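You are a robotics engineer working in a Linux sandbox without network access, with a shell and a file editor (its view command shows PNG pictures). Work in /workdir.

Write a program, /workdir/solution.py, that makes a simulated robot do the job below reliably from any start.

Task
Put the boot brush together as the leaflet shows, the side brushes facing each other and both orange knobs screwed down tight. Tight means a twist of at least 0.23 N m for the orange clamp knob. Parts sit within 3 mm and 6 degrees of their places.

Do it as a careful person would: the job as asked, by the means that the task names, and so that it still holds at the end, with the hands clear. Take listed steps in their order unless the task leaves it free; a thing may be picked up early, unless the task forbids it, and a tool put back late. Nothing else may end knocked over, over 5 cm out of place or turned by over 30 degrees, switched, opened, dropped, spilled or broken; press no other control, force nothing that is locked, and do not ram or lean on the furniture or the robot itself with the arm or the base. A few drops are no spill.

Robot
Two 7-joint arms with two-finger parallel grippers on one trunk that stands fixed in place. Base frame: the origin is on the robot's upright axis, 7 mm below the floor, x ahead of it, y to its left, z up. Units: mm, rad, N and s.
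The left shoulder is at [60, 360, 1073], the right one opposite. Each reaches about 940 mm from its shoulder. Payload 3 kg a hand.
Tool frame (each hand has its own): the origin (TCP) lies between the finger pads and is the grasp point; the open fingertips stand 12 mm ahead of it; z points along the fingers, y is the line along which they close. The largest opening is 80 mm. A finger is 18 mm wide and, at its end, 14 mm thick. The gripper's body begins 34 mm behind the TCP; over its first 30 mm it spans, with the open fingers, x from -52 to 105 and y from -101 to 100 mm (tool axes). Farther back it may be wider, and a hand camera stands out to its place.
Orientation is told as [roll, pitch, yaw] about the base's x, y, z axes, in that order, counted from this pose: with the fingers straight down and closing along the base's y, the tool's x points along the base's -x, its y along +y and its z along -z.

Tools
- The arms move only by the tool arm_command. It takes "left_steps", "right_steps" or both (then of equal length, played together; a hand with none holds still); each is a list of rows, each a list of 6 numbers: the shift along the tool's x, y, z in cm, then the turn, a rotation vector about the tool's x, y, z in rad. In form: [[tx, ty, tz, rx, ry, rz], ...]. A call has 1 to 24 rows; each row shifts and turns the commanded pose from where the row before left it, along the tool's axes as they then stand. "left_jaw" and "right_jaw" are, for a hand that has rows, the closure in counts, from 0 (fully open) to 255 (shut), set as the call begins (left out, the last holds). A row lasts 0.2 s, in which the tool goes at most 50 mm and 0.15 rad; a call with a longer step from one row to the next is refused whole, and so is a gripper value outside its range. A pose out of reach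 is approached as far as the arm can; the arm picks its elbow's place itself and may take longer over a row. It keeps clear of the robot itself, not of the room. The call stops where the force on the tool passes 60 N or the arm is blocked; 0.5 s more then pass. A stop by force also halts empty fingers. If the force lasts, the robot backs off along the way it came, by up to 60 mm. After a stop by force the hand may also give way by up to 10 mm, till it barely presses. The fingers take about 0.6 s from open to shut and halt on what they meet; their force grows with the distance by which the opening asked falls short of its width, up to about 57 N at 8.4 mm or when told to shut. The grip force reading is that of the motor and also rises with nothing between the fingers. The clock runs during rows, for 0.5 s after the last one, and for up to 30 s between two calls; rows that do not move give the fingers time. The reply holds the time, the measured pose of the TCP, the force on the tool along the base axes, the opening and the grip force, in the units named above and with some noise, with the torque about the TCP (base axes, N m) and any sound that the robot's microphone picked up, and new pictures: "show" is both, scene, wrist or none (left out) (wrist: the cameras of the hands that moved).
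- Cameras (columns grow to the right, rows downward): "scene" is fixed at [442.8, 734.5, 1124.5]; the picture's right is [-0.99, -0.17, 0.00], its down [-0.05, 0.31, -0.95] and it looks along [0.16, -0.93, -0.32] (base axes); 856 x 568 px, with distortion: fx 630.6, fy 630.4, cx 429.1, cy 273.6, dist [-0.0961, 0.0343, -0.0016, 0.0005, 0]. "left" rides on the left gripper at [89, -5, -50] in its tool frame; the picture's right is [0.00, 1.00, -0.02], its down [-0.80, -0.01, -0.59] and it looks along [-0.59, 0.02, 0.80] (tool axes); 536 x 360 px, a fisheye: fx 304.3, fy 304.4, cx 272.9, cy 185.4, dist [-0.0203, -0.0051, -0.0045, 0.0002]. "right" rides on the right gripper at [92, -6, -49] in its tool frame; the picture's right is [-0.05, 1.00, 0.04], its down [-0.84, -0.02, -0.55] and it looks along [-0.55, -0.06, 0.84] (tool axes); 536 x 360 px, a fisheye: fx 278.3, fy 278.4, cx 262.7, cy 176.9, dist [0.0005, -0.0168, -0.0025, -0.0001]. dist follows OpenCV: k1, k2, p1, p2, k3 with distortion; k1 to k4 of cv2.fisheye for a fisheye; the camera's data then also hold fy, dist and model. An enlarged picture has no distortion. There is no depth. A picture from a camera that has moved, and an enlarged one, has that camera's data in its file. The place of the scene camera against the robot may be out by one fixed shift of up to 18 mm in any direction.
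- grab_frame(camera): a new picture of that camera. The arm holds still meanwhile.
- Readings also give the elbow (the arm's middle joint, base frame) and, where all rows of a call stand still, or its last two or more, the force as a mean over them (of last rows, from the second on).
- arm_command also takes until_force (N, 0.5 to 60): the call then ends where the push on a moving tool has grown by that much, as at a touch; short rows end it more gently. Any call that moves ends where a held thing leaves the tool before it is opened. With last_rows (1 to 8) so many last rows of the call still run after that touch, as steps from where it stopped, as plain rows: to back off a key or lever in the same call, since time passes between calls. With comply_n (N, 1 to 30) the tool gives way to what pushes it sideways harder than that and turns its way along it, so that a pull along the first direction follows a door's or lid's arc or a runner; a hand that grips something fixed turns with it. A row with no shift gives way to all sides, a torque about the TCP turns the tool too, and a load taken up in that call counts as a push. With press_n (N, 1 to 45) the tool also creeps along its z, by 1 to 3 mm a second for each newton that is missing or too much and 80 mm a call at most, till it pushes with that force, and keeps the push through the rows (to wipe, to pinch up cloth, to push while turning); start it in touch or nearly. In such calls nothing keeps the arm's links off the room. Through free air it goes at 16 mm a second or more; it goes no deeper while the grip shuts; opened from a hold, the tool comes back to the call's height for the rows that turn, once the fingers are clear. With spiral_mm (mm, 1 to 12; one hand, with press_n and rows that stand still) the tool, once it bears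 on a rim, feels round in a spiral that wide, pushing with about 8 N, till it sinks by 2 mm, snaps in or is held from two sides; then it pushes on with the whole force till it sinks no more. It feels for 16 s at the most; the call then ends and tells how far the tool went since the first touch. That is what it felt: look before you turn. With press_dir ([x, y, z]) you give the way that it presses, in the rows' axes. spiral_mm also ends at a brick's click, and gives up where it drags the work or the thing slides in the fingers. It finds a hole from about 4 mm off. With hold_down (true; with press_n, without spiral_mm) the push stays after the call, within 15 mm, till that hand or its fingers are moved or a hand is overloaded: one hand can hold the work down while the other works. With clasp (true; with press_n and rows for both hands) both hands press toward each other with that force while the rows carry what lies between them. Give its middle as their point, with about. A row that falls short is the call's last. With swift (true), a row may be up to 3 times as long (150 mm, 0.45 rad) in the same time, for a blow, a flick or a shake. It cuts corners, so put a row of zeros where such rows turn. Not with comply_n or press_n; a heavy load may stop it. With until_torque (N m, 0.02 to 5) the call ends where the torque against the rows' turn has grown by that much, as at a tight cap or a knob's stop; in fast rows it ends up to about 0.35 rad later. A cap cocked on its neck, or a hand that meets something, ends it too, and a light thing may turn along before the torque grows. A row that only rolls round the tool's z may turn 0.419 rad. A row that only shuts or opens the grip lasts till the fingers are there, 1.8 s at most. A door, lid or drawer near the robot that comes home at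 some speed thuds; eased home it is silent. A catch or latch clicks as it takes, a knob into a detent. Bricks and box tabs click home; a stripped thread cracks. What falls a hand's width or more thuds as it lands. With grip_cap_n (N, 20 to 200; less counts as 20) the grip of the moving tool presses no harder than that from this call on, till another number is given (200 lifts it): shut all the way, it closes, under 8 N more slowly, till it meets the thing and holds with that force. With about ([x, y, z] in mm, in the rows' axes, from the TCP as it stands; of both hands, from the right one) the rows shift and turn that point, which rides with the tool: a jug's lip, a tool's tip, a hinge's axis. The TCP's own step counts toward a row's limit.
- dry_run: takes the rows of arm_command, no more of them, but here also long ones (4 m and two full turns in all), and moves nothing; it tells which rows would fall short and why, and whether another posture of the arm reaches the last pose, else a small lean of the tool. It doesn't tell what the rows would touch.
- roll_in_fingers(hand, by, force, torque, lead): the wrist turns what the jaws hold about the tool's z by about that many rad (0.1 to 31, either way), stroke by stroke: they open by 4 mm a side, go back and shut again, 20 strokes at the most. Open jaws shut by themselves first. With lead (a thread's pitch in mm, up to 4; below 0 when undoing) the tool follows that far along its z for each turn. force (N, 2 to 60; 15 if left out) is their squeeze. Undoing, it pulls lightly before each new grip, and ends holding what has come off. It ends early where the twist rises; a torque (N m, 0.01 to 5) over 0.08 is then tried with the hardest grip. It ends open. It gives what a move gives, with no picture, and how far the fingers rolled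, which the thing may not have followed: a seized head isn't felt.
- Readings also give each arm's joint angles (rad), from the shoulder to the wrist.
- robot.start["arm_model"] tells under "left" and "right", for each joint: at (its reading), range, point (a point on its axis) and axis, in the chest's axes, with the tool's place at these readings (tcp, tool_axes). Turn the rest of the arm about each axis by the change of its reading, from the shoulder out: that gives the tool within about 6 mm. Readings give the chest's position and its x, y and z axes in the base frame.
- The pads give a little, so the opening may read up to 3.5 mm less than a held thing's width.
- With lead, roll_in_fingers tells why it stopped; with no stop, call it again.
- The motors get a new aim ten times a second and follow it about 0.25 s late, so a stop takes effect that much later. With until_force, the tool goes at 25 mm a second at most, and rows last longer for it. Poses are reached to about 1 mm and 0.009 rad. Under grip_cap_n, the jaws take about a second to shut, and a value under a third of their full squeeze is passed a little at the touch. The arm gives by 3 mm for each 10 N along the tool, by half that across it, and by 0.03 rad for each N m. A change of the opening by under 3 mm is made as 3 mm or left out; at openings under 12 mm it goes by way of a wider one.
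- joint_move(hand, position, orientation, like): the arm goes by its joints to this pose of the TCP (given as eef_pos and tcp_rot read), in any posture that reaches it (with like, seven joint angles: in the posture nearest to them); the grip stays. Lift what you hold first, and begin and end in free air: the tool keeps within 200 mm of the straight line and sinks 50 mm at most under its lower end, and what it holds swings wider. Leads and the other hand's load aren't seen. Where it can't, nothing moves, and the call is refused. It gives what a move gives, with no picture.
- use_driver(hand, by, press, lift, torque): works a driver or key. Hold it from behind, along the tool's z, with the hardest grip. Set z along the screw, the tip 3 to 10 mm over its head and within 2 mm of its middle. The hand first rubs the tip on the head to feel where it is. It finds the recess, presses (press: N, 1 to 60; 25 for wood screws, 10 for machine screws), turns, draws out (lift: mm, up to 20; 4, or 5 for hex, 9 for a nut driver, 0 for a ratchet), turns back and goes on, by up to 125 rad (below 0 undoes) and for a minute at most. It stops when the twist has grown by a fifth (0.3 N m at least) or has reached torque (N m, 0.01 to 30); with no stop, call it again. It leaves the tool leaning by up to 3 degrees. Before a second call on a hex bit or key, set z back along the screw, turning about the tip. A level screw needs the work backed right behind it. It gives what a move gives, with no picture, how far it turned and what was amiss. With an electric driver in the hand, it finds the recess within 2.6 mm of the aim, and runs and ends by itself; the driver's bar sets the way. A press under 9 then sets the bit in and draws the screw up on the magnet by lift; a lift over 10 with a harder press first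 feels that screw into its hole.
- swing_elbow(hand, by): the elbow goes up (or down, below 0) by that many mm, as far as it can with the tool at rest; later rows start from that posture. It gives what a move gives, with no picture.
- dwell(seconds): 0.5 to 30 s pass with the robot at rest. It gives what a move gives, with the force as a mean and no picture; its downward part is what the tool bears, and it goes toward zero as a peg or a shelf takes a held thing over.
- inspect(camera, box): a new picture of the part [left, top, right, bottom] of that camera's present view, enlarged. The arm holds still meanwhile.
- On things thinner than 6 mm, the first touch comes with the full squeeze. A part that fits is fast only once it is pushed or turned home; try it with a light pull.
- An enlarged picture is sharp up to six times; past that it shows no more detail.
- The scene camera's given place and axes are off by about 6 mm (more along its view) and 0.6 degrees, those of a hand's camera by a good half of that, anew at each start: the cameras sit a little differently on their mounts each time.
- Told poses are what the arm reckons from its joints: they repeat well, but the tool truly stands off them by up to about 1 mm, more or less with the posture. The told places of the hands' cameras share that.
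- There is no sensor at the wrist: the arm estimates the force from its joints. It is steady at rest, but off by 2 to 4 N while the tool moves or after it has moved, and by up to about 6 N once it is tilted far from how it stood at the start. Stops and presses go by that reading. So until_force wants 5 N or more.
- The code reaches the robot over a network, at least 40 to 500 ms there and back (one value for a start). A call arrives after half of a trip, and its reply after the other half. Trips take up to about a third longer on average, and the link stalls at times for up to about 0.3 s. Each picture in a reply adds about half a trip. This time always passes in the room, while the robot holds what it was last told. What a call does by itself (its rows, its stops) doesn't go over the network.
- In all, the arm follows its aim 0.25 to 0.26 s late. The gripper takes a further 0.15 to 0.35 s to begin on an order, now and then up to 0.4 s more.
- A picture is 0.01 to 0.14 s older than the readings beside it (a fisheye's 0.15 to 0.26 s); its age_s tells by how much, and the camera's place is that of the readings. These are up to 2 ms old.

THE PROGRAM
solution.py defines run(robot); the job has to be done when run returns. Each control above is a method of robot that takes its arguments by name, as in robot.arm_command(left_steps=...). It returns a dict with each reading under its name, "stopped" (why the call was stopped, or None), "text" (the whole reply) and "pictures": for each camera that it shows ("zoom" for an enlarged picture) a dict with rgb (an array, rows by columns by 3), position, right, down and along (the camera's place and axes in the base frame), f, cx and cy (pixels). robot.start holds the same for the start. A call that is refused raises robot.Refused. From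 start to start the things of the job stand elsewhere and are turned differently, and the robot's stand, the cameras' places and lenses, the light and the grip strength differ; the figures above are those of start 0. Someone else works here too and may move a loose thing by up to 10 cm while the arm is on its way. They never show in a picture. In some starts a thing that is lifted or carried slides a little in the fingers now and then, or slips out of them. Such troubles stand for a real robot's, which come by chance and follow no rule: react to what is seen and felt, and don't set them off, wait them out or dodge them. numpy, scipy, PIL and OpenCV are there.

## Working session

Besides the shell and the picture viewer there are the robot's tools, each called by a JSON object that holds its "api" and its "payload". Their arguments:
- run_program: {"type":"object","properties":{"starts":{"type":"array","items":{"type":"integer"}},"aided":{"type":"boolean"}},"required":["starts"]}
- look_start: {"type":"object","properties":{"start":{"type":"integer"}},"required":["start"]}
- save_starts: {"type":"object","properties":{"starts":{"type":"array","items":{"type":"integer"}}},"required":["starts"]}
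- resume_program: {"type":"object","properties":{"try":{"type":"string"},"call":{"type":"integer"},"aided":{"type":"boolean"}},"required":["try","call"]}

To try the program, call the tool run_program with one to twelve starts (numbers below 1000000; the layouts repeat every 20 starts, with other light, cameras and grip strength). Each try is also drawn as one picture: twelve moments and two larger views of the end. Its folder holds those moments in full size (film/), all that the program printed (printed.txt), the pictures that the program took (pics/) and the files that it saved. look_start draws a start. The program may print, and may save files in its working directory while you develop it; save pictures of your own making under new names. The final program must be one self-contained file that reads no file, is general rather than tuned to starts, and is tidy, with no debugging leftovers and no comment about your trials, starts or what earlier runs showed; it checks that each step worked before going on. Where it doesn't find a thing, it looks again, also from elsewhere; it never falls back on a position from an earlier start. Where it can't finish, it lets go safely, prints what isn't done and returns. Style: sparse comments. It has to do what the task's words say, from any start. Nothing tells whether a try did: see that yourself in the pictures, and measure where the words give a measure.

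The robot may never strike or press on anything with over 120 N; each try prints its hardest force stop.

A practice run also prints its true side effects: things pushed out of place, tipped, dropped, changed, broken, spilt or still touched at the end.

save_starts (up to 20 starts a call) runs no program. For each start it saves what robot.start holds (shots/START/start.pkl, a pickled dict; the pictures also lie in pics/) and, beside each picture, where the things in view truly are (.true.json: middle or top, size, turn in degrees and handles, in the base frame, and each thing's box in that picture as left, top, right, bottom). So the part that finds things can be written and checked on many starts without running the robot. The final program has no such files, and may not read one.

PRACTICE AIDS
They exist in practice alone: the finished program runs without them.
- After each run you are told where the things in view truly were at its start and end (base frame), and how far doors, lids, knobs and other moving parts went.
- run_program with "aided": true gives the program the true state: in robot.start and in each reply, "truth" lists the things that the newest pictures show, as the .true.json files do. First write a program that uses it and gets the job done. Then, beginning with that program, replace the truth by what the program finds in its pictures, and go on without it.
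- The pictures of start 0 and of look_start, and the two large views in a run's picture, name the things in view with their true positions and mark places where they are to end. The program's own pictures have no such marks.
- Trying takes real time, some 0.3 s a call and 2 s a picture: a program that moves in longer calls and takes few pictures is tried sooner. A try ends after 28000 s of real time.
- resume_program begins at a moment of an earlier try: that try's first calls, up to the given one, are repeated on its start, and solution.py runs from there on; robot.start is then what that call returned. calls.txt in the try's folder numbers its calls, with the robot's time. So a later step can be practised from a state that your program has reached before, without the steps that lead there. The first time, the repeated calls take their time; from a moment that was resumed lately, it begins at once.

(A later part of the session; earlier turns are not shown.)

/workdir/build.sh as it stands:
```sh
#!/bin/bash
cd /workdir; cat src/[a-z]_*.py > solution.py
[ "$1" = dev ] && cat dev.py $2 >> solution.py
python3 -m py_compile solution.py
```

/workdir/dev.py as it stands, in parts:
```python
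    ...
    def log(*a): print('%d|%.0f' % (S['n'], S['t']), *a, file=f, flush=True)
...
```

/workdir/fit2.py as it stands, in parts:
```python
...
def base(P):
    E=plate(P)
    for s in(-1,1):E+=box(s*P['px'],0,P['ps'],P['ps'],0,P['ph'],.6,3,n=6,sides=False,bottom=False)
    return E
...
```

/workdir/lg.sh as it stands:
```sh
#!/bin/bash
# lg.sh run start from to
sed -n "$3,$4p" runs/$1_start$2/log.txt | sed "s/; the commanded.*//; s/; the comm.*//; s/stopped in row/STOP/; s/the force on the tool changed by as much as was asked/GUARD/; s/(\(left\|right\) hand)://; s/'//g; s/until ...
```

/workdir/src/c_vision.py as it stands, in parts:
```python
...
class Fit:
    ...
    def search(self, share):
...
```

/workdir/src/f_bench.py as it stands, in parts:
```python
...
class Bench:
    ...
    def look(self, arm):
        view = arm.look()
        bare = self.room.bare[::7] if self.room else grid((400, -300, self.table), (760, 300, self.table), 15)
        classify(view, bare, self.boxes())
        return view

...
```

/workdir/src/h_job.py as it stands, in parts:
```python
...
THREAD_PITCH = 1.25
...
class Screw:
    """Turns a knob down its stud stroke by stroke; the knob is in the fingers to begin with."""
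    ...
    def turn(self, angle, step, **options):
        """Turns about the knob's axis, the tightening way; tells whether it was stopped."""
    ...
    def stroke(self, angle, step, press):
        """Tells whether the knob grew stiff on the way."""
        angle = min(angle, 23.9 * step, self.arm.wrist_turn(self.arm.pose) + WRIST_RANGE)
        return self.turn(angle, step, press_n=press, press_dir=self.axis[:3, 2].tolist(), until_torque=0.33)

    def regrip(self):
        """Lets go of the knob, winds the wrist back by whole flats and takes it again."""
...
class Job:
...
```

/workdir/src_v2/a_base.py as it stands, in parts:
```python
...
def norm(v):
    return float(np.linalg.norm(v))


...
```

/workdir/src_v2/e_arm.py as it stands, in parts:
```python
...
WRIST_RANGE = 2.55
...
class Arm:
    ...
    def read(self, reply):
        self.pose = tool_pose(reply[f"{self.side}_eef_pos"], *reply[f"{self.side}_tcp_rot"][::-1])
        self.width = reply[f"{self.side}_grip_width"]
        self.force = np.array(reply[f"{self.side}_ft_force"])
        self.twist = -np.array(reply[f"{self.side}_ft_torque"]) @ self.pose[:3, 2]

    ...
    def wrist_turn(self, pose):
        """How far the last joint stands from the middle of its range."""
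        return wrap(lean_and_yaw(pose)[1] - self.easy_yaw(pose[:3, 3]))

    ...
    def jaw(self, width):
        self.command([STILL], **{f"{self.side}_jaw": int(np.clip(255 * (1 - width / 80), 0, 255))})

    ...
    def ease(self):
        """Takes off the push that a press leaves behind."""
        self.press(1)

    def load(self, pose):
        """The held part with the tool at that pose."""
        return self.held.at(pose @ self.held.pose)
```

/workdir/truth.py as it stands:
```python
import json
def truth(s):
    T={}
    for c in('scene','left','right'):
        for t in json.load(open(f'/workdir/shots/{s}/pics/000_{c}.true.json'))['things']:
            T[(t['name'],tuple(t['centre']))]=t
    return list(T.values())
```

```bash
cd /workdir; cat kn.py; n=$(grep -n "> tighten" runs/051_start416/log.txt | head -1 | cut -d: -f1); ./lg.sh 051 416 $((n-26)) $((n+13)) 150
```

```text
import sys,glob,re,numpy as np
for d in sorted(glob.glob('runs/%s_start*'%sys.argv[1])):
    on=False;prev=None
    for l in open(d+'/log.txt'):
        m=re.search(r'cmd (.) (\d+) (\{.*\})? ?\[(.*?)\] \[(.*?)\] F \[(.*?)\] Tz (\S+)',l)
        if '> run' in l:on=True;tot=0;o=[];z0=z;tt=False
        if m:
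            y=float(m[5].split(',')[2]);z=float(m[4].split(',')[2])
            if on and m[3] and 'press_n' in m[3] and 'spiral' not in m[3]:
                dy=(prev-y+.2)%(2*np.pi)-.2;tot+=dy
                if 'torque grew' in l:o.append('S%.1f'%tot)
                if tt:o.append('%d/%.2f'%(round(dy*1000),float(m[7])))
            prev=y
        if 'regrip left' in l:left=l.split()[-1]
        if '> tighten' in l:tt=True;o.append('left'+left+'[')
        if '< tighten' in l:tt=False;o.append(']'+l.split()[-1][0])
        if on and '> release' in l:on=False;print(d.split('start')[1],'z0',z0,'tot %.1f'%tot,*o)
255|554 cmd l 9 {press_n: 26 torque: 0.33} [663.1 66.8 837.0] [0.003 -0.001 -2.081] F [-7.2 6.6 25.0] Tz 0.17 w 28.8 
256|556 cmd l 9 {press_n: 26 torque: 0.33} [663.2 66.6 836.8] [0.0 0.004 -3.081] F [-8.8 8.5 27.4] Tz 0.17 w 28.8 
257|558 cmd l 6 {press_n: 26 torque: 0.33} [663.1 66.5 836.6] [0.0 0.004 2.499] F [-6.1 6.7 24.6] Tz 0.27 w 28.8 
257|558 regrip left 0.5
258|560 cmd l 5 {press_n: 1} [663.2 66.5 836.6] [0.002 0.002 2.492] F [-1.8 1.9 3.9] Tz 0.27 w 28.8 
259|562 cmd l 1 {left_jaw: 117} [663.1 66.6 836.5] [0.001 0.002 2.489] F [2.1 0.3 -3.2] Tz 0.17 w 42.9 
260|563 cmd l 3 [662.7 66.4 838.0] [0.001 0.002 2.489] F [1.2 1.0 -2.6] Tz 0.1 w 42.9 
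261|566 cmd l 12 [663.1 67.0 838.0] [0.002 0.005 0.927] F [1.3 0.3 -2.7] Tz 0.12 w 42.9 
262|568 cmd l 1 {left_jaw: 255} [662.9 66.2 837.9] [0.002 0.005 0.924] F [1.1 -0.1 -2.4] Tz 0.09 w 28.8 
263|571 cmd l 9 {press_n: 26 torque: 0.33} [663.0 66.4 836.7] [0.0 0.0 -0.082] F [-11.3 6.0 25.4] Tz 0.22 w 28.8 
264|574 cmd l 9 {press_n: 26 torque: 0.33} [663.0 66.3 836.2] [0.002 -0.002 -1.073] F [-12.0 8.0 26.9] Tz 0.18 w 28.8 
265|576 cmd l 9 {press_n: 26 torque: 0.33} [663.0 66.4 836.0] [0.002 0.0 -2.075] F [-10.2 6.0 25.0] Tz 0.18 w 28.8 
266|579 cmd l 9 {press_n: 26 torque: 0.33} [662.9 66.6 835.8] [0.002 0.001 -3.081] F [-8.1 6.5 23.1] Tz 0.22 w 28.8 
267|581 cmd l 6 {press_n: 26 torque: 0.33} [662.9 66.7 835.6] [0.0 0.0 2.499] F [-8.8 8.9 26.0] Tz 0.26 w 28.8 
267|581 regrip left -0.4
268|583 cmd l 5 {press_n: 1} [663.0 66.7 835.7] [0.0 -0.002 2.498] F [0.6 3.0 2.4] Tz 0.17 w 28.8 
269|584 cmd l 1 {left_jaw: 117} [662.7 66.2 835.0] [0.0 -0.002 2.498] F [1.2 1.4 -1.0] Tz 0.16 w 42.9 
270|586 cmd l 3 [662.4 66.5 838.7] [0.0 -0.002 2.498] F [0.6 1.2 -1.8] Tz 0.0 w 42.9 
271|589 cmd l 12 [663.3 66.2 838.9] [0.005 0.005 0.936] F [2.1 0.7 -0.9] Tz 0.11 w 42.9 
272|591 cmd l 1 {left_jaw: 255} [662.6 66.1 838.7] [0.005 0.005 0.927] F [1.3 0.6 0.2] Tz 0.27 w 28.8 
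273|592 cmd l 9 {press_n: 26 torque: 0.33} [662.6 66.2 838.4] [0.0 0.004 0.793] F [-0.7 1.2 -0.9] Tz 0.0 w 28.8 STOP 3 the torque grew by the amount a
273|592 regrip left -0.4
274|594 cmd l 5 {press_n: 1} [662.6 66.2 838.4] [0.0 0.004 0.797] F [2.0 -0.3 -1.1] Tz 0.04 w 28.8 
275|595 cmd l 1 {left_jaw: 117} [662.7 66.2 837.2] [0.002 0.004 0.797] F [0.8 0.6 -2.2] Tz 0.21 w 42.9 
276|597 cmd l 2 [662.7 66.2 835.3] [0.002 0.004 0.797] F [0.5 -0.2 -1.9] Tz 0.29 w 42.9 
277|598 cmd l 1 {left_jaw: 255} [662.6 66.2 835.3] [0.0 0.004 0.797] F [2.0 -1.0 -1.9] Tz 0.19 w 29.1 
277|598 > tighten
278|600 cmd l 5 {press_n: 32} [663.0 66.4 831.8] [0.0 0.0 0.799] F [-11.8 6.3 26.5] Tz 0.37 w 29.1 
279|601 cmd l 2 {press_n: 32} [663.0 66.4 831.8] [-0.002 -0.002 0.703] F [-15.4 8.5 32.2] Tz 0.51 w 28.8 
280|602 cmd l 2 {press_n: 33} [663.0 66.4 831.8] [-0.002 -0.003 0.606] F [-14.4 9.7 35.1] Tz 0.42 w 28.8 
281|604 cmd l 2 {press_n: 34} [663.0 66.5 831.8] [0.0 -0.003 0.503] F [-16.1 6.9 34.1] Tz 0.41 w 29.1 
282|605 cmd l 2 {press_n: 35} [663.1 66.5 831.7] [-0.002 -0.004 0.406] F [-16.3 8.5 34.5] Tz 0.55 w 29.1 
283|606 cmd l 2 {press_n: 36} [663.2 66.5 831.7] [0.0 -0.003 0.309] F [-17.8 9.2 37.8] Tz 0.45 w 29.1 
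284|607 cmd l 2 {press_n: 37} [663.2 66.5 831.6] [0.002 -0.007 0.209] F [-15.2 8.1 38.2] Tz 0.46 w 29.1 
285|608 cmd l 2 {press_n: 38} [664.3 66.6 830.1] [-0.012 -0.009 0.11] F [-14.4 10.5 34.8] Tz 0.41 w 29.1 
286|609 cmd l 2 {press_n: 39} [665.4 66.5 829.6] [-0.018 -0.007 0.024] F [-12.0 10.2 38.2] Tz 0.95 w 29.4 
287|611 cmd l 5 {press_n: 1} [665.5 66.6 829.8] [-0.011 0.002 0.019] F [4.3 1.5 2.1] Tz 0.74 w 29.4 
287|611 < tighten True
287|611 > release left
288|613 cmd l 1 {left_jaw: 145} [665.5 66.6 829.9] [-0.012 0.002 0.016] F [0.1 2.0 -0.4] Tz 0.19 w 34.2 
```

```bash
cd /workdir
cat > kn2.py <<'E'
import sys,glob,re,numpy as np
from truth import truth
for d in [d for r in sys.argv[1:] for d in sorted(glob.glob('runs/%s*'%r))]:
    n=int(d.split('start')[1]);b=[t for t in truth(n%20) if t['name']=='boot brush base'][0];top=b['foot_top_z'][0]+87*b['size'][0]/240
    on=False;prev=None;o=[]
    try:L=open(d+'/log.txt').readlines()
    except:continue
    for l in L:
        m=re.search(r'cmd (.) (\d+) (\{.*\})? ?\[(.*?)\] \[(.*?)\] F \[(.*?)\] Tz (\S+)',l)
        if '> run' in l:on=True;tot=0;tt=False;nt=0;zs=0;zmin=1e9;T=[0,0]
        if m:
            y=float(m[5].split(',')[2]);z=float(m[4].split(',')[2]);side=m[1]
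            if on and m[3] and 'press_n' in m[3] and 'spiral' not in m[3]:
                dy=(prev-y+.2)%(2*np.pi)-.2;tot+=dy;zmin=min(zmin,z)
                if tt:T.append(float(m[7]))
            prev=y
        if '> tighten' in l:tt=True;nt+=1;zs=z;T=[]
        if '< tighten' in l:tt=False
        if on and '> release' in l:on=False;o.append((tot,'%s %.1f x%d tip %.1f>%.1f(%.1f) n%d T%.2f'%(side,tot,nt,zs-12-top,z-12-top,zmin-12-top,len(T)-2,T[-2])))
    if o:print(d[5:8],n,' | '.join(x[1] for x in o),'  <<<<' if len(o)==2 and abs(o[0][0]-o[1][0])>.3 else '')
E
python3 kn2.py 034 035 036 039 044 045 046 047 048 051
```

```text
034 15 r 45.9 x1 tip 7.5>7.4(6.6) n3 T0.74 | r 45.9 x1 tip 6.4>5.8(4.7) n4 T0.65 
034 19 l 37.5 x2 tip 9.6>8.4(7.3) n3 T0.53 | l 37.5 x1 tip 5.8>5.0(5.0) n3 T0.61 
035 203 r 46.7 x1 tip 6.4>4.1(3.9) n5 T0.45 | l 46.2 x1 tip 7.7>7.5(5.2) n2 T0.35   <<<<
035 204 r 34.9 x1 tip 7.2>4.3(4.3) n3 T0.47 | l 35.1 x2 tip 6.4>5.5(5.5) n3 T0.47 
035 207 l 44.6 x1 tip 6.7>6.5(6.5) n3 T0.66 | r 44.7 x1 tip 6.5>6.2(6.2) n3 T0.77 
035 208 r 43.6 x1 tip 6.8>6.7(5.3) n3 T0.61 | l 43.6 x1 tip 7.4>6.9(5.6) n3 T0.48 
035 210 l 35.2 x1 tip 5.4>5.1(5.1) n2 T0.57 | r 35.2 x1 tip 5.7>5.3(4.8) n3 T0.71 
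035 211 r 35.1 x1 tip 6.4>5.8(5.3) n3 T0.83 | l 35.0 x1 tip 7.4>6.7(4.9) n3 T0.71 
035 212 r 36.9 x1 tip 7.8>7.1(6.1) n3 T0.69 | l 37.0 x1 tip 6.4>5.7(4.3) n3 T0.85 
035 213 r 31.6 x1 tip 8.3>6.4(6.1) n4 T0.77 | l 31.5 x1 tip 7.4>6.0(5.6) n2 T0.57 
035 214 l 41.2 x1 tip 9.0>8.5(7.1) n3 T0.48 | r 41.2 x1 tip 8.1>7.6(6.4) n3 T0.66 
035 216 l 38.4 x1 tip 7.7>5.7(5.6) n2 T0.57 | r 38.6 x1 tip 7.7>4.8(4.8) n2 T0.59 
036 114 r 41.2 x1 tip 7.3>6.9(6.9) n3 T0.57 | r 41.2 x1 tip 9.3>9.0(6.6) n2 T0.58 
036 118 r 45.1 x1 tip 6.4>5.4(5.4) n2 T0.66 
039 203 l 46.2 x3 tip 7.5>7.2(6.6) n2 T0.58 | r 46.3 x1 tip 6.7>6.0(5.8) n3 T0.61 
039 204 l 35.0 x1 tip 7.9>6.2(5.3) n3 T0.44 | r 34.9 x1 tip 8.4>5.3(5.3) n2 T0.39 
039 207 r 44.5 x1 tip 8.2>8.0(7.4) n2 T0.42 
039 213 r 31.6 x1 tip 9.6>7.0(6.5) n3 T0.83 | l 31.7 x2 tip 9.2>5.0(5.0) n2 T0.54 
044 312 r 36.9 x1 tip 7.8>6.9(6.4) n2 T0.43 | l 36.9 x1 tip 6.8>5.9(5.8) n3 T0.53 
044 313 l 31.6 x1 tip 7.1>6.7(4.1) n2 T0.60 | r 31.6 x2 tip 6.3>5.7(5.7) n3 T0.83 
044 315 r 45.8 x1 tip 6.6>6.3(6.3) n3 T0.65 | r 45.8 x1 tip 8.5>8.1(6.3) n2 T0.51 
044 316 l 38.6 x1 tip 4.5>3.9(3.9) n3 T0.20 | r 38.5 x3 tip 5.7>5.3(5.3) n3 T0.62 
044 317 r 39.0 x1 tip 9.0>8.0(6.9) n3 T0.79 | r 39.1 x1 tip 9.0>8.4(6.3) n2 T0.71 
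044 318 r 45.0 x1 tip 3.7>3.0(3.0) n2 T0.57 | l 45.0 x2 tip 3.8>2.7(2.7) n3 T0.52 
044 319 l 37.6 x1 tip 5.9>5.5(5.5) n3 T0.98 | l 37.5 x1 tip 5.3>5.3(5.2) n3 T0.81 
044 320 l 32.8 x1 tip 6.2>5.9(5.9) n3 T0.74 | r 32.8 x1 tip 8.1>7.8(7.5) n2 T0.74 
045 327 l 44.7 x1 tip 7.0>5.7(5.7) n3 T0.63 | r 44.6 x2 tip 7.0>5.8(5.5) n3 T0.41 
045 335 r 46.0 x1 tip 6.4>5.9(5.1) n3 T0.76 | r 45.9 x1 tip 8.2>7.9(6.6) n2 T0.66 
045 340 l 32.7 x1 tip 8.4>4.1(4.1) n2 T0.53 | r 32.7 x1 tip 6.1>4.9(3.1) n3 T0.80 
046 327 r 44.8 x4 tip 7.4>5.8(5.1) n3 T0.67 | l 44.7 x2 tip 6.1>5.1(5.1) n3 T0.46 
046 335 r 45.9 x1 tip 4.6>4.5(4.5) n2 T0.86 | r 46.0 x1 tip 4.5>4.4(4.3) n3 T0.47 
046 340 l 32.7 x2 tip 7.0>5.2(5.1) n2 T0.41 | r 32.7 x1 tip 7.1>5.4(3.9) n2 T0.72 
047 335 r 45.9 x1 tip 6.7>6.0(4.9) n3 T0.45 | r 45.9 x1 tip 4.9>4.7(3.6) n2 T0.86 
047 347 r 44.5 x1 tip 7.8>7.4(6.3) n2 T0.61 | l 44.6 x1 tip 6.1>5.6(4.6) n3 T0.48 
048 327 r 44.7 x3 tip 6.1>4.9(4.9) n4 T0.44 | l 44.6 x1 tip 8.5>7.3(6.3) n2 T0.63 
048 335 r 46.0 x1 tip 6.2>5.9(4.8) n2 T0.59 | r 45.9 x1 tip 6.6>5.9(4.7) n3 T0.74 
048 347 r 44.5 x1 tip 9.3>8.9(6.0) n3 T0.64 | l 44.6 x2 tip 7.4>6.8(6.3) n3 T0.64 
051 413 l 31.6 x1 tip 7.1>6.6(6.6) n2 T0.81 | r 31.6 x2 tip 6.1>5.3(5.3) n3 T0.47 
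051 416 l 39.0 x1 tip 4.1>-1.4(-1.6) n8 T0.95 | r 39.7 x1 tip 6.3>-0.5(-0.6) n5 T0.34   <<<<
051 420 l 32.9 x1 tip 7.1>0.5(0.4) n5 T1.02 | r 32.9 x1 tip 6.6>0.6(0.6) n3 T0.62 
```

```bash
cd /workdir && cat > kn3.py <<'E'
import sys,glob,pickle,numpy as np
for d in [d for r in sys.argv[1:] for d in sorted(glob.glob('runs/%s'%r))]:
    try:F=pickle.load(open(d+'/fits.pkl','rb'))
    except:continue
    o=[];e=None
    for f in F:
        if f['kind']!='knob' or not f['truth']:continue
        t=min(f['truth'],key=lambda t:np.linalg.norm(np.array(t['centre'])-f['pose'][:3,3]))
        if f['who']=='check_hold':e=t
        if f['who']=='sits' and e:o.append('in %d end %d turn %.2f'%(e['yaw'],t['yaw'],np.radians(e['yaw']-t['yaw'])%(2*np.pi)));e=None
    print(d[5:],' | '.join(o))
E
python3 kn3.py '*start*16' '*start[34]20' '*start340' '*start203'; python3 -c "
import pickle;F=pickle.load(open('runs/051_start416/fits.pkl','rb'));print([f for f in F if f['kind']=='knob'][-1]['truth'][0]);print(38.5%6.2832,32.75%6.2832,46.25%6.2832)"; n=$(grep -n "> tighten" runs/051_start416/log.txt | tail -1 | cut -d: -f1); ./lg.sh 051 416 $((n-12)) $((n+10)) 150
```

```text
025_start116 
035_start216 in -38 end -78 turn 0.70 | in 5 end -42 turn 0.82
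044_start316 in -39 end -88 turn 0.86 | in 7 end -35 turn 0.73
051_start416 in -39 end -110 turn 1.24 | in 8 end -58 turn 1.15
044_start320 in -6 end -82 turn 1.33 | in 129 end 55 turn 1.29
051_start420 in -8 end -89 turn 1.41 | in 126 end 50 turn 1.33
045_start340 in -14 end -86 turn 1.26 | in 122 end 48 turn 1.29
046_start340 in -15 end -86 turn 1.24 | in 164 end 95 turn 1.20
035_start203 in -160 end 68 turn 2.30 | in 43 end -86 turn 2.25
038_start203 
039_start203 in 44 end -84 turn 2.23 | in 178 end 45 turn 2.32
{'name': 'orange clamp knob', 'centre': [664.0, 66.0, 827.0], 'size': [32.0, 32.0, 16.0], 'yaw': -110.0, 'tilt': 0, 'foot_top_z': [819.0, 835.0]}
0.8008000000000006 1.3340000000000005 2.2676000000000007
398|850 cmd r 1 {right_jaw: 117} [686.4 -109.0 834.9] [0.0 -0.002 -1.379] F [0.1 1.3 0.4] Tz 0.1 w 42.9 
399|852 cmd r 3 [686.5 -109.2 838.8] [0.0 -0.002 -1.379] F [3.9 1.8 -1.6] Tz 0.02 w 42.9 
400|855 cmd r 12 [686.6 -109.5 839.2] [0.0 -0.002 -2.946] F [-0.6 2.7 0.3] Tz 0.09 w 42.9 
401|857 cmd r 1 {right_jaw: 255} [686.5 -109.1 839.3] [0.002 -0.002 -2.951] F [-0.9 2.0 -0.8] Tz 0.0 w 28.8 
402|861 cmd r 9 {press_n: 26 torque: 0.33} [689.5 -113.1 834.4] [0.002 0.005 2.325] F [-2.1 -9.5 26.5] Tz 0.02 w 29.8 
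403|862 cmd r 9 {press_n: 26 torque: 0.33} [689.6 -113.7 834.7] [0.005 0.005 2.197] F [-3.8 0.1 3.0] Tz -0.23 w 28.8 STOP 3 the torque grew by the amo
403|862 regrip left -0.9
404|864 cmd r 5 {press_n: 1} [689.6 -113.7 834.8] [0.002 0.007 2.203] F [-2.9 -0.4 0.0] Tz -0.28 w 28.8 
405|866 cmd r 1 {right_jaw: 117} [689.6 -113.7 834.7] [0.002 0.007 2.203] F [1.1 0.5 -0.4] Tz -0.07 w 43.8 
406|867 cmd r 2 [690.4 -113.6 837.1] [-0.005 0.002 2.203] F [2.1 -0.4 -0.7] Tz -0.1 w 43.8 
407|868 cmd r 2 [690.2 -113.1 837.4] [-0.002 0.005 2.99] F [0.0 1.1 -0.4] Tz 0.02 w 43.8 
408|870 cmd r 1 {right_jaw: 255} [690.9 -110.6 837.5] [-0.005 0.007 2.986] F [5.3 8.5 -1.2] Tz 0.1 w 28.8 
408|870 > tighten
409|872 cmd r 5 {press_n: 32} [692.1 -110.7 831.0] [-0.002 0.011 2.985] F [-3.8 1.0 27.8] Tz -0.14 w 28.8 
410|873 cmd r 2 {press_n: 32} [692.2 -111.2 830.9] [-0.003 0.007 2.894] F [-5.1 -1.3 31.4] Tz 0.11 w 28.8 
411|874 cmd r 2 {press_n: 33} [691.9 -111.9 830.9] [-0.005 0.009 2.801] F [-8.2 0.0 34.0] Tz 0.13 w 28.8 
412|875 cmd r 2 {press_n: 34} [691.9 -112.4 830.9] [-0.003 0.01 2.698] F [-6.2 -5.7 31.2] Tz 0.24 w 28.8 
413|876 cmd r 2 {press_n: 35} [691.7 -113.2 830.8] [-0.003 0.011 2.597] F [-10.1 -3.6 36.7] Tz 0.31 w 28.8 
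414|878 cmd r 2 {press_n: 36} [691.7 -113.9 830.6] [-0.005 0.005 2.5] F [-8.6 -6.6 37.4] Tz 0.34 w 28.8 
415|880 cmd r 5 {press_n: 1} [691.7 -114.0 830.7] [-0.003 0.003 2.492] F [7.5 1.4 2.0] Tz 0.16 w 28.8 
415|880 < tighten True
415|880 > release right
416|881 cmd r 1 {right_jaw: 147} [691.7 -114.0 830.8] [-0.003 0.002 2.492] F [2.6 0.1 1.9] Tz -0.03 w 33.9 
```

```bash
cd /workdir
cat > e19.py <<'E'

TOT = {7: 44.6, 15: 45.9, 16: 38.5, 0: 32.75}
_k = [0]
def _srun(self):
    arm = self.arm; log = _S['log']
    b = _job[0].bench.base.centre
    T = TOT[min({7: (676, -72), 15: (768, -138), 16: (675, -22), 0: (690, 5)}.items(), key=lambda kv: norm(b[:2] - kv[1]))[0]]
    h0 = self.height; tot = lambda: (h0 - self.height) * 2 * np.pi / THREAD_PITCH
    arm.jaw(0); self.stroke(np.pi, 0.14, 6)
    while tot() < T - 1.05:
        if arm.wrist_turn(arm.pose) < 0.5 - WRIST_RANGE: self.regrip()
        self.stroke(T - 1.0 - tot(), 0.4, 8)
    self.regrip()
    press = (2, 32)[_k[0]]; _k[0] += 1
    arm.press(press); w0 = arm.wrist_turn(arm.pose)
    for i in range(34):
        self.turn(0.06 if i < 28 else -0.06, 0.03, press_n=press + 0.01 * i)
        tr = ''
        if i % 3 == 0:
            arm.look(); Tt = _S['truth']
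            k = min((t for t in Tt if 'knob' in t['name']), key=lambda t: norm(t['centre'] - arm.pose[:3, 3]))
            tr = '%d %d' % (k['yaw'], [t for t in Tt if 'brush base' in t['name']][0]['yaw'])
        log('CURVE', press, '%.3f' % (w0 - arm.wrist_turn(arm.pose) - 1), '%.2f %.2f' % (arm.twist, self.lag / 0.03), arm.width, arm.pose[2, 3], tr)
    arm.ease()
Screw.run = _srun
_job = []; _ji = Job.__init__
Job.__init__ = lambda s, r: (_job.append(s), _ji(s, r))[1]
E
./build.sh dev e19.py
```

```text
(no output)
```

{"api": "run_program", "payload": {"starts": [327,335,416,420], "aided": true}}

```text
start 327: the program ran to its end; ended at 1045 s after 589 calls; force stops 0; side effects: none; picture: runs/053_start327/film.png
truly, at the start (base frame, mm): boot brush base middle [676.0, -72.0, 789.0], turned 81.0 degrees; flat tread brush middle [496.0, 64.0, 762.0], turned -94.0 degrees; black riser middle [419.0, 0.0, 763.0], turned 25.0 degrees; dark side brush middle [520.0, -230.0, 758.0], turned -176.0 degrees; flat tread brush middle [657.0, 178.0, 762.0], turned 88.0 degrees; black riser middle [462.0, -104.0, 763.0], turned -64.0 degrees; dark side brush middle [428.0, -271.0, 758.0], turned 153.0 degrees; orange clamp knob middle [544.0, 193.0, 751.0], turned -165.0 degrees; orange clamp knob middle [646.0, -224.0, 751.0], turned 167.0 degrees; silver stud middle [509.0, 243.0, 765.0], turned -51.0 degrees; red heel stud middle [480.0, 278.0, 768.0], turned -51.0 degrees; silver stud middle [452.0, 312.0, 765.0], turned -51.0 degrees; long stud block middle [466.0, 295.0, 752.0], turned -51.0 degrees; silver stud middle [424.0, 347.0, 765.0], turned -51.0 degrees
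truly, at the end (base frame, mm): boot brush base middle [676.0, -73.0, 789.0], turned 81.0 degrees; flat tread brush middle [706.0, -77.0, 773.0], turned -99.0 degrees; black riser middle [662.0, -160.0, 774.0], turned 80.0 degrees; dark side brush middle [665.0, -148.0, 809.0], turned 81.0 degrees; flat tread brush middle [646.0, -69.0, 773.0], turned 81.0 degrees; black riser middle [689.0, 14.0, 774.0], turned -99.0 degrees; dark side brush middle [687.0, 2.0, 809.0], turned -99.0 degrees; orange clamp knob middle [689.0, 15.0, 832.0], turned -63.0 degrees; orange clamp knob middle [662.0, -160.0, 832.0], turned -155.0 degrees; silver stud middle [424.0, 347.0, 765.0], turned -51.0 degrees; silver stud middle [452.0, 312.0, 765.0], turned -51.0 degrees; red heel stud middle [480.0, 278.0, 768.0], turned -51.0 degrees; long stud block middle [466.0, 295.0, 752.0], turned -51.0 degrees; silver stud middle [509.0, 243.0, 765.0], turned -51.0 degrees
3 the riser slipped out of the fingers; the side brush slipped out of the fingers

start 335: the program ran to its end; ended at 983 s after 579 calls; force stops 0; side effects: none; picture: runs/053_start335/film.png
truly, at the start (base frame, mm): boot brush base middle [768.0, -138.0, 791.0], turned 100.0 degrees; flat tread brush middle [570.0, 12.0, 762.0], turned -87.0 degrees; black riser middle [861.0, 49.0, 764.0], turned 0.0 degrees; dark side brush middle [721.0, 60.0, 758.0], turned -147.0 degrees; flat tread brush middle [565.0, -190.0, 762.0], turned 2.0 degrees; black riser middle [487.0, -309.0, 764.0], turned -96.0 degrees; dark side brush middle [761.0, -355.0, 758.0], turned 150.0 degrees; orange clamp knob middle [623.0, 131.0, 751.0], turned 147.0 degrees; orange clamp knob middle [502.0,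 -386.0, 751.0], turned -163.0 degrees; silver stud middle [588.0, 205.0, 765.0], turned -129.0 degrees; red heel stud middle [616.0, 239.0, 767.0], turned -129.0 degrees; silver stud middle [645.0, 274.0, 765.0], turned -129.0 degrees; long stud block middle [630.0, 257.0, 751.0], turned -129.0 degrees; silver stud middle [673.0, 309.0, 765.0], turned -129.0 degrees
truly, at the end (base frame, mm): boot brush base middle [764.0, -138.0, 791.0], turned 100.0 degrees; flat tread brush middle [796.0, -132.0, 774.0], turned -80.0 degrees; black riser middle [780.0, -231.0, 775.0], turned 100.0 degrees; dark side brush middle [778.0, -218.0, 812.0], turned 101.0 degrees; flat tread brush middle [732.0, -144.0, 774.0], turned 99.0 degrees; black riser middle [748.0, -45.0, 775.0], turned -80.0 degrees; dark side brush middle [750.0, -58.0, 812.0], turned -80.0 degrees; orange clamp knob middle [780.0, -231.0, 837.0], turned 105.0 degrees; orange clamp knob middle [748.0, -46.0, 837.0], turned 152.0 degrees; red heel stud middle [616.0, 239.0, 767.0], turned -129.0 degrees; silver stud middle [645.0, 274.0, 765.0], turned -129.0 degrees; silver stud middle [673.0, 309.0, 765.0], turned -129.0 degrees; silver stud middle [588.0, 205.0, 765.0], turned -129.0 degrees; long stud block middle [630.0, 257.0, 751.0], turned -129.0 degrees; short stud block middle [674.0, 497.0, 751.0], turned -86.0 degrees
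2 ng left the tool; the commanded pose is now the measured one; the side brush is not where it was

start 416: the program ran to its end; ended at 911 s after 470 calls; force stops 0; side effects: none; picture: runs/053_start416/film.png
truly, at the start (base frame, mm): boot brush base middle [675.0, -22.0, 784.0], turned 97.0 degrees; flat tread brush middle [767.0, 217.0, 757.0], turned 15.0 degrees; black riser middle [504.0, 39.0, 758.0], turned -151.0 degrees; dark side brush middle [576.0, 181.0, 753.0], turned -119.0 degrees; flat tread brush middle [717.0, -222.0, 757.0], turned 47.0 degrees; black riser middle [542.0, -255.0, 758.0], turned -104.0 degrees; dark side brush middle [491.0, -169.0, 753.0], turned -2.0 degrees; orange clamp knob middle [558.0, 287.0, 746.0], turned -116.0 degrees; orange clamp knob middle [823.0, -122.0, 746.0], turned -57.0 degrees; silver stud middle [474.0, 376.0, 760.0], turned -134.0 degrees; red heel stud middle [506.0, 408.0, 763.0], turned -134.0 degrees; silver stud middle [537.0, 440.0, 760.0], turned -134.0 degrees; long stud block middle [522.0, 424.0, 747.0], turned -134.0 degrees; silver stud middle [569.0, 472.0, 760.0], turned -134.0 degrees
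truly, at the end (base frame, mm): boot brush base middle [675.0, -22.0, 784.0], turned 97.0 degrees; flat tread brush middle [644.0, -26.0, 768.0], turned -83.0 degrees; black riser middle [686.0, -110.0, 769.0], turned -80.0 degrees; dark side brush middle [665.0, 55.0, 804.0], turned -83.0 degrees; flat tread brush middle [706.0, -18.0, 768.0], turned 97.0 degrees; black riser middle [664.0, 66.0, 769.0], turned -82.0 degrees; dark side brush middle [684.0, -98.0, 804.0], turned 100.0 degrees; orange clamp knob middle [664.0, 66.0, 827.0], turned -84.0 degrees; orange clamp knob middle [686.0, -110.0, 827.0], turned -13.0 degrees; red heel stud middle [506.0, 408.0, 763.0], turned -134.0 degrees; silver stud middle [474.0, 376.0, 760.0], turned -134.0 degrees; silver stud middle [537.0, 440.0, 760.0], turned -134.0 degrees; silver stud middle [569.0, 472.0, 760.0], turned -134.0 degrees; long stud block middle [522.0, 424.0, 747.0], turned -134.0 degrees; short stud block middle [579.0, 694.0, 760.0], turned -106.0 degrees
truly, parts that move: light switch rocker turns from -7 (shut) to 7 (open) degrees: 7 at the start, 7 to 7 on the way, 7 at the end
0

start 420: the program ran to its end; ended at 797 s after 448 calls; force stops 0; side effects: none; picture: runs/053_start420/film.png
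truly, at the start (base frame, mm): boot brush base middle [710.0, 14.0, 794.0], turned -10.0 degrees; flat tread brush middle [418.0, -134.0, 766.0], turned 88.0 degrees; black riser middle [612.0, -140.0, 768.0], turned -179.0 degrees; dark side brush middle [492.0, 99.0, 762.0], turned 97.0 degrees; flat tread brush middle [483.0, -203.0, 766.0], turned 76.0 degrees; black riser middle [747.0, -145.0, 768.0], turned -32.0 degrees; dark side brush middle [692.0, -247.0, 762.0], turned -1.0 degrees; orange clamp knob middle [497.0, 247.0, 755.0], turned -51.0 degrees; orange clamp knob middle [481.0, -33.0, 755.0], turned -58.0 degrees; silver stud middle [587.0, 364.0, 769.0], turned -84.0 degrees; red heel stud middle [582.0, 409.0, 772.0], turned -84.0 degrees; long stud block middle [580.0, 431.0, 756.0], turned -84.0 degrees
truly, at the end (base frame, mm): boot brush base middle [683.0, -4.0, 794.0], turned -7.0 degrees; flat tread brush middle [687.0, 27.0, 778.0], turned 173.0 degrees; black riser middle [593.0, 7.0, 779.0], turned -7.0 degrees; dark side brush middle [761.0, -13.0, 815.0], turned 173.0 degrees; flat tread brush middle [680.0, -35.0, 778.0], turned 173.0 degrees; black riser middle [773.0, -14.0, 779.0], turned -8.0 degrees; dark side brush middle [606.0, 5.0, 815.0], turned -7.0 degrees; orange clamp knob middle [593.0, 7.0, 838.0], turned -91.0 degrees; orange clamp knob middle [773.0, -14.0, 838.0], turned 51.0 degrees; red heel stud middle [582.0, 409.0, 772.0], turned -84.0 degrees; silver stud middle [587.0, 364.0, 769.0], turned -84.0 degrees; long stud block middle [580.0, 431.0, 756.0], turned -84.0 degrees
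0
```

```bash
cd /workdir && cat > cv.py <<'E'
import sys,glob,numpy as np,cv2
D=sorted(glob.glob('runs/%s_start*'%sys.argv[1]));W,H=560,250;im=np.full((H*len(D),2*W,3),255,np.uint8)
for r,d in enumerate(D):
    R=[l.split()[2:] for l in open(d+'/log.txt') if 'CURVE' in l]
    for c,p in enumerate(dict.fromkeys(x[0] for x in R)):
        Q=[x for x in R if x[0]==p];A=np.array([x[1:6] for x in Q],float)
        P=lambda x,y:(int(c*W+40+(x+1)*280),int(r*H+170-y*120))
        for y in(-.5,0,.23,.5,1):cv2.line(im,P(-1,y),P(.8,y),(200,200,200));cv2.putText(im,str(y),P(-1.13,y),0,.4,(0,0,0))
        for x in(-1,-.5,0,.5):cv2.line(im,P(x,-.6),P(x,1.3),(200,200,200))
        for k,col,f in((1,(0,0,255),lambda v:v),(2,(255,0,0),lambda v:v),(3,(0,160,0),lambda v:(v-A[0,3])/4-.5),(4,(0,160,200),lambda v:(v-A[0,4])/10+1.1)):
            cv2.polylines(im,[np.array([P(a[0],f(a[k])) for a in A])],False,col,1,cv2.LINE_AA)
        cv2.putText(im,d[-3:]+' press '+p,P(-.95,1.2),0,.5,(0,0,0))
        print(d[-3:],p,'z',A[0,4],' '.join('%.2f:%s/%s'%(float(x[1]),x[6],x[7]) for x in Q if len(x)>6))
cv2.imwrite('tmp/a.png',im)
E
python3 cv.py 053
```

```text
327 2 z 842.6 -0.94:10/81 -0.76:0/81 -0.58:-10/81 -0.41:-21/81 -0.22:-31/81 -0.04:-42/81 0.13:-51/81 0.31:-61/81 0.48:-70/81 0.66:-79/81 0.52:-74/81 0.33:-64/81
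327 32 z 842.8 -0.95:-80/81 -0.76:-90/81 -0.58:-100/81 -0.41:-110/81 -0.24:-120/81 -0.06:-129/81 0.12:-139/81 0.29:-149/81 0.47:-158/81 0.65:-165/81 0.53:-165/81 0.35:-156/81
335 2 z 845.7 -0.94:-135/100 -0.76:-145/100 -0.58:-155/100 -0.40:-166/100 -0.22:-176/100 -0.06:175/100 0.12:166/100 0.29:157/100 0.46:149/100 0.64:144/100 0.52:145/100 0.36:151/100
335 32 z 846.8 -0.94:180/100 -0.76:169/100 -0.58:159/100 -0.40:149/100 -0.23:139/100 -0.06:129/100 0.11:120/100 0.29:111/100 0.46:104/100 0.63:97/100 0.52:98/100 0.35:105/100
416 2 z 837.7 -0.94:-31/97 -0.76:-41/97 -0.58:-51/97 -0.41:-61/97 -0.23:-71/97 -0.06:-80/97 0.12:-85/97 0.31:-85/97 0.50:-85/97 0.68:-85/97 0.51:-85/97 0.33:-84/97
416 32 z 834.7 -0.94:15/97 -0.76:4/97 -0.59:-6/97 -0.41:-16/97 -0.23:-26/97 -0.06:-36/97 0.12:-36/97 0.30:-36/97 0.49:-36/97 0.67:-33/97 0.51:-24/97 0.33:-13/97
420 2 z 848.4 -0.94:-29/-6 -0.76:-39/-6 -0.58:-49/-6 -0.40:-59/-6 -0.23:-69/-6 -0.06:-78/-6 0.12:-87/-6 0.30:-90/-6 0.49:-91/-6 0.67:-91/-6 0.51:-90/-6 0.33:-90/-6
420 32 z 848.4 -0.94:107/-6 -0.76:97/-6 -0.58:87/-6 -0.40:77/-6 -0.23:68/-6 -0.05:59/-6 0.12:53/-6 0.30:51/-6 0.48:51/-6 0.67:50/-6 0.52:51/-6 0.34:52/-6
```

View /workdir/tmp/a.png

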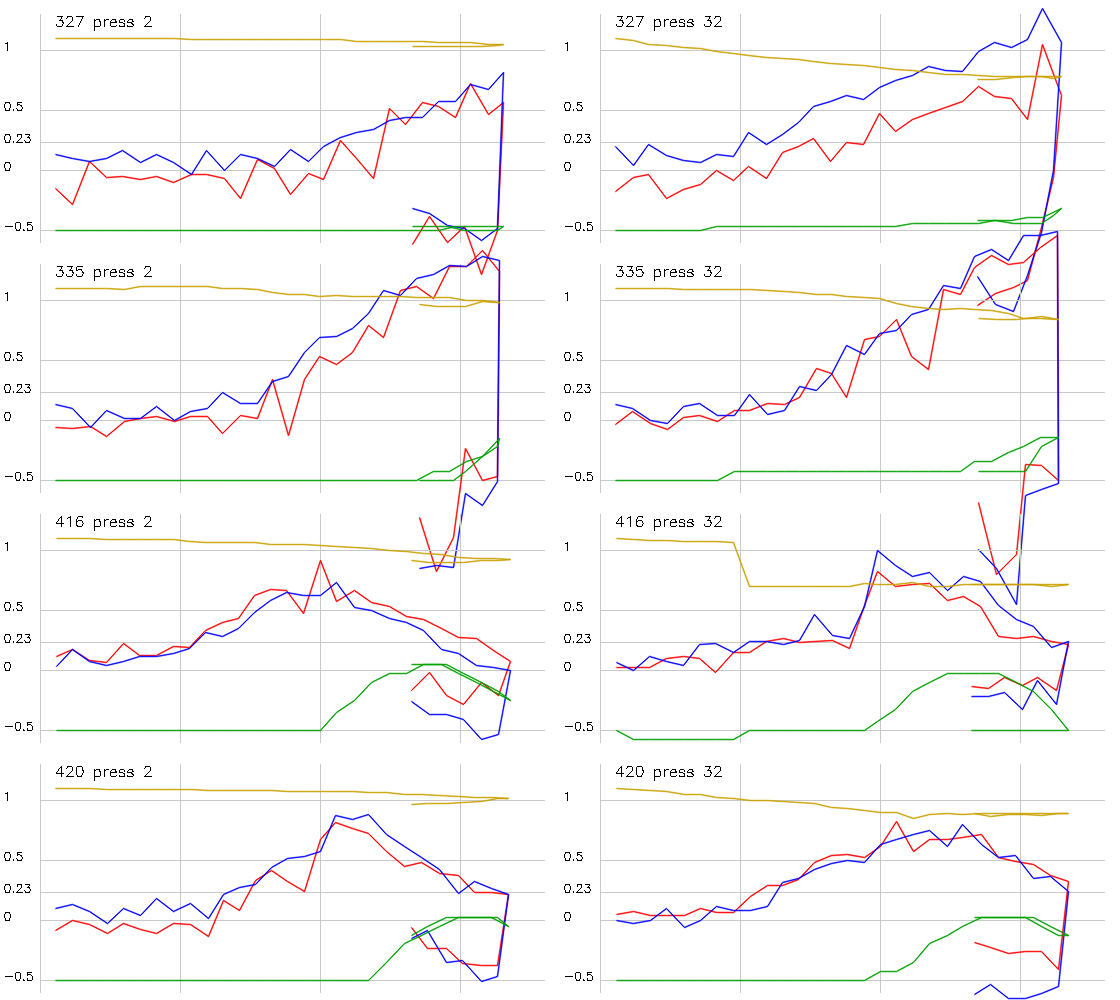

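```bash
cd /workdir
python3 kn3.py '*start[23]07' '*start3[24]7' '053*' '*start335'
```

```text
035_start207 in -9 end -44 turn 0.61 | in -54 end -92 turn 0.66
038_start207 
039_start207 in -98 end -125 turn 0.47
045_start327 in -21 end -62 turn 0.72 | in -106 end -141 turn 0.61
046_start327 in -66 end -107 turn 0.72 | in -107 end -145 turn 0.66
047_start347 in -110 end -137 turn 0.47 | in -104 end -139 turn 0.61
048_start327 in -66 end -103 turn 0.65 | in -17 end -51 turn 0.59
048_start347 in -64 end -97 turn 0.58 | in -16 end -51 turn 0.61
053_start327 in -9 end -63 turn 0.94 | in -99 end -155 turn 0.98
053_start327 in -9 end -63 turn 0.94 | in -99 end -155 turn 0.98
053_start335 in -80 end 152 turn 2.23 | in -125 end 105 turn 2.27
053_start416 in -38 end -84 turn 0.80 | in 7 end -13 turn 0.35
053_start420 in -6 end -90 turn 1.47 | in 129 end 51 turn 1.36
045_start335 in 43 end -70 turn 1.97 | in 43 end -64 turn 1.87
046_start335 in 48 end -63 turn 1.94 | in 6 end -108 turn 1.99
047_start335 in -42 end -149 turn 1.87 | in -172 end 80 turn 1.88
048_start335 in -133 end 114 turn 1.97 | in -173 end 76 turn 1.94
053_start335 in -80 end 152 turn 2.23 | in -125 end 105 turn 2.27
```

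```bash
cd /workdir
python3 - <<'E'
s=open('e19.py').read()
a=s.index("    press = (2, 32)");b=s.index("    arm.ease()\nScrew")
s=s[:a]+"""    _k[0] += 1; w0 = arm.wrist_turn(arm.pose)
    for i in range(42):
        press = (2, 28)[i // 3 % 2]
        if i % 3 == 0: arm.press(press)
        self.turn(0.035, 0.018, press_n=press + 0.01 * i)
        log('CURVE', _k[0], '%.3f' % (w0 - arm.wrist_turn(arm.pose) - 1), '%.2f %.2f' % (arm.twist, self.lag / 0.03), arm.width, arm.pose[2, 3], press, arm.force[2])
"""+s[b:]
s=s.replace("0: 32.75}","0: 32.75, 8: 43.6, 4: 35.0}").replace("0: (690, 5)}","0: (690, 5), 8: (655, -3), 4: (711, -88)}")
open('e20.py','w').write(s)
s=open('cv.py').read()
a=s.index("        for k,col,f");b=s.index("cv2.imwrite")
s=s[:a]+"""        hi=np.array([x[6]=='28' for x in Q]);T=.6*A[:,2]+.4*A[:,1];T-=T[:9].mean()
        for a,t,h in zip(A,T,hi):cv2.circle(im,P(a[0],t),3,(0,0,255) if h else (255,0,0),-1)
        for k,col,f in((3,(0,160,0),lambda v:(v-A[0,3])/4-.5),(4,(0,160,200),lambda v:(v-A[0,4])/10+1.1)):
            cv2.polylines(im,[np.array([P(a[0],f(a[k])) for a in A])],False,col,1,cv2.LINE_AA)
        cv2.putText(im,d[-3:]+' knob '+p,P(-.95,1.2),0,.5,(0,0,0))
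"""+s[b:]
open('cv2_.py','w').write(s)
E
./build.sh dev e20.py
```

```text
(no output)
```

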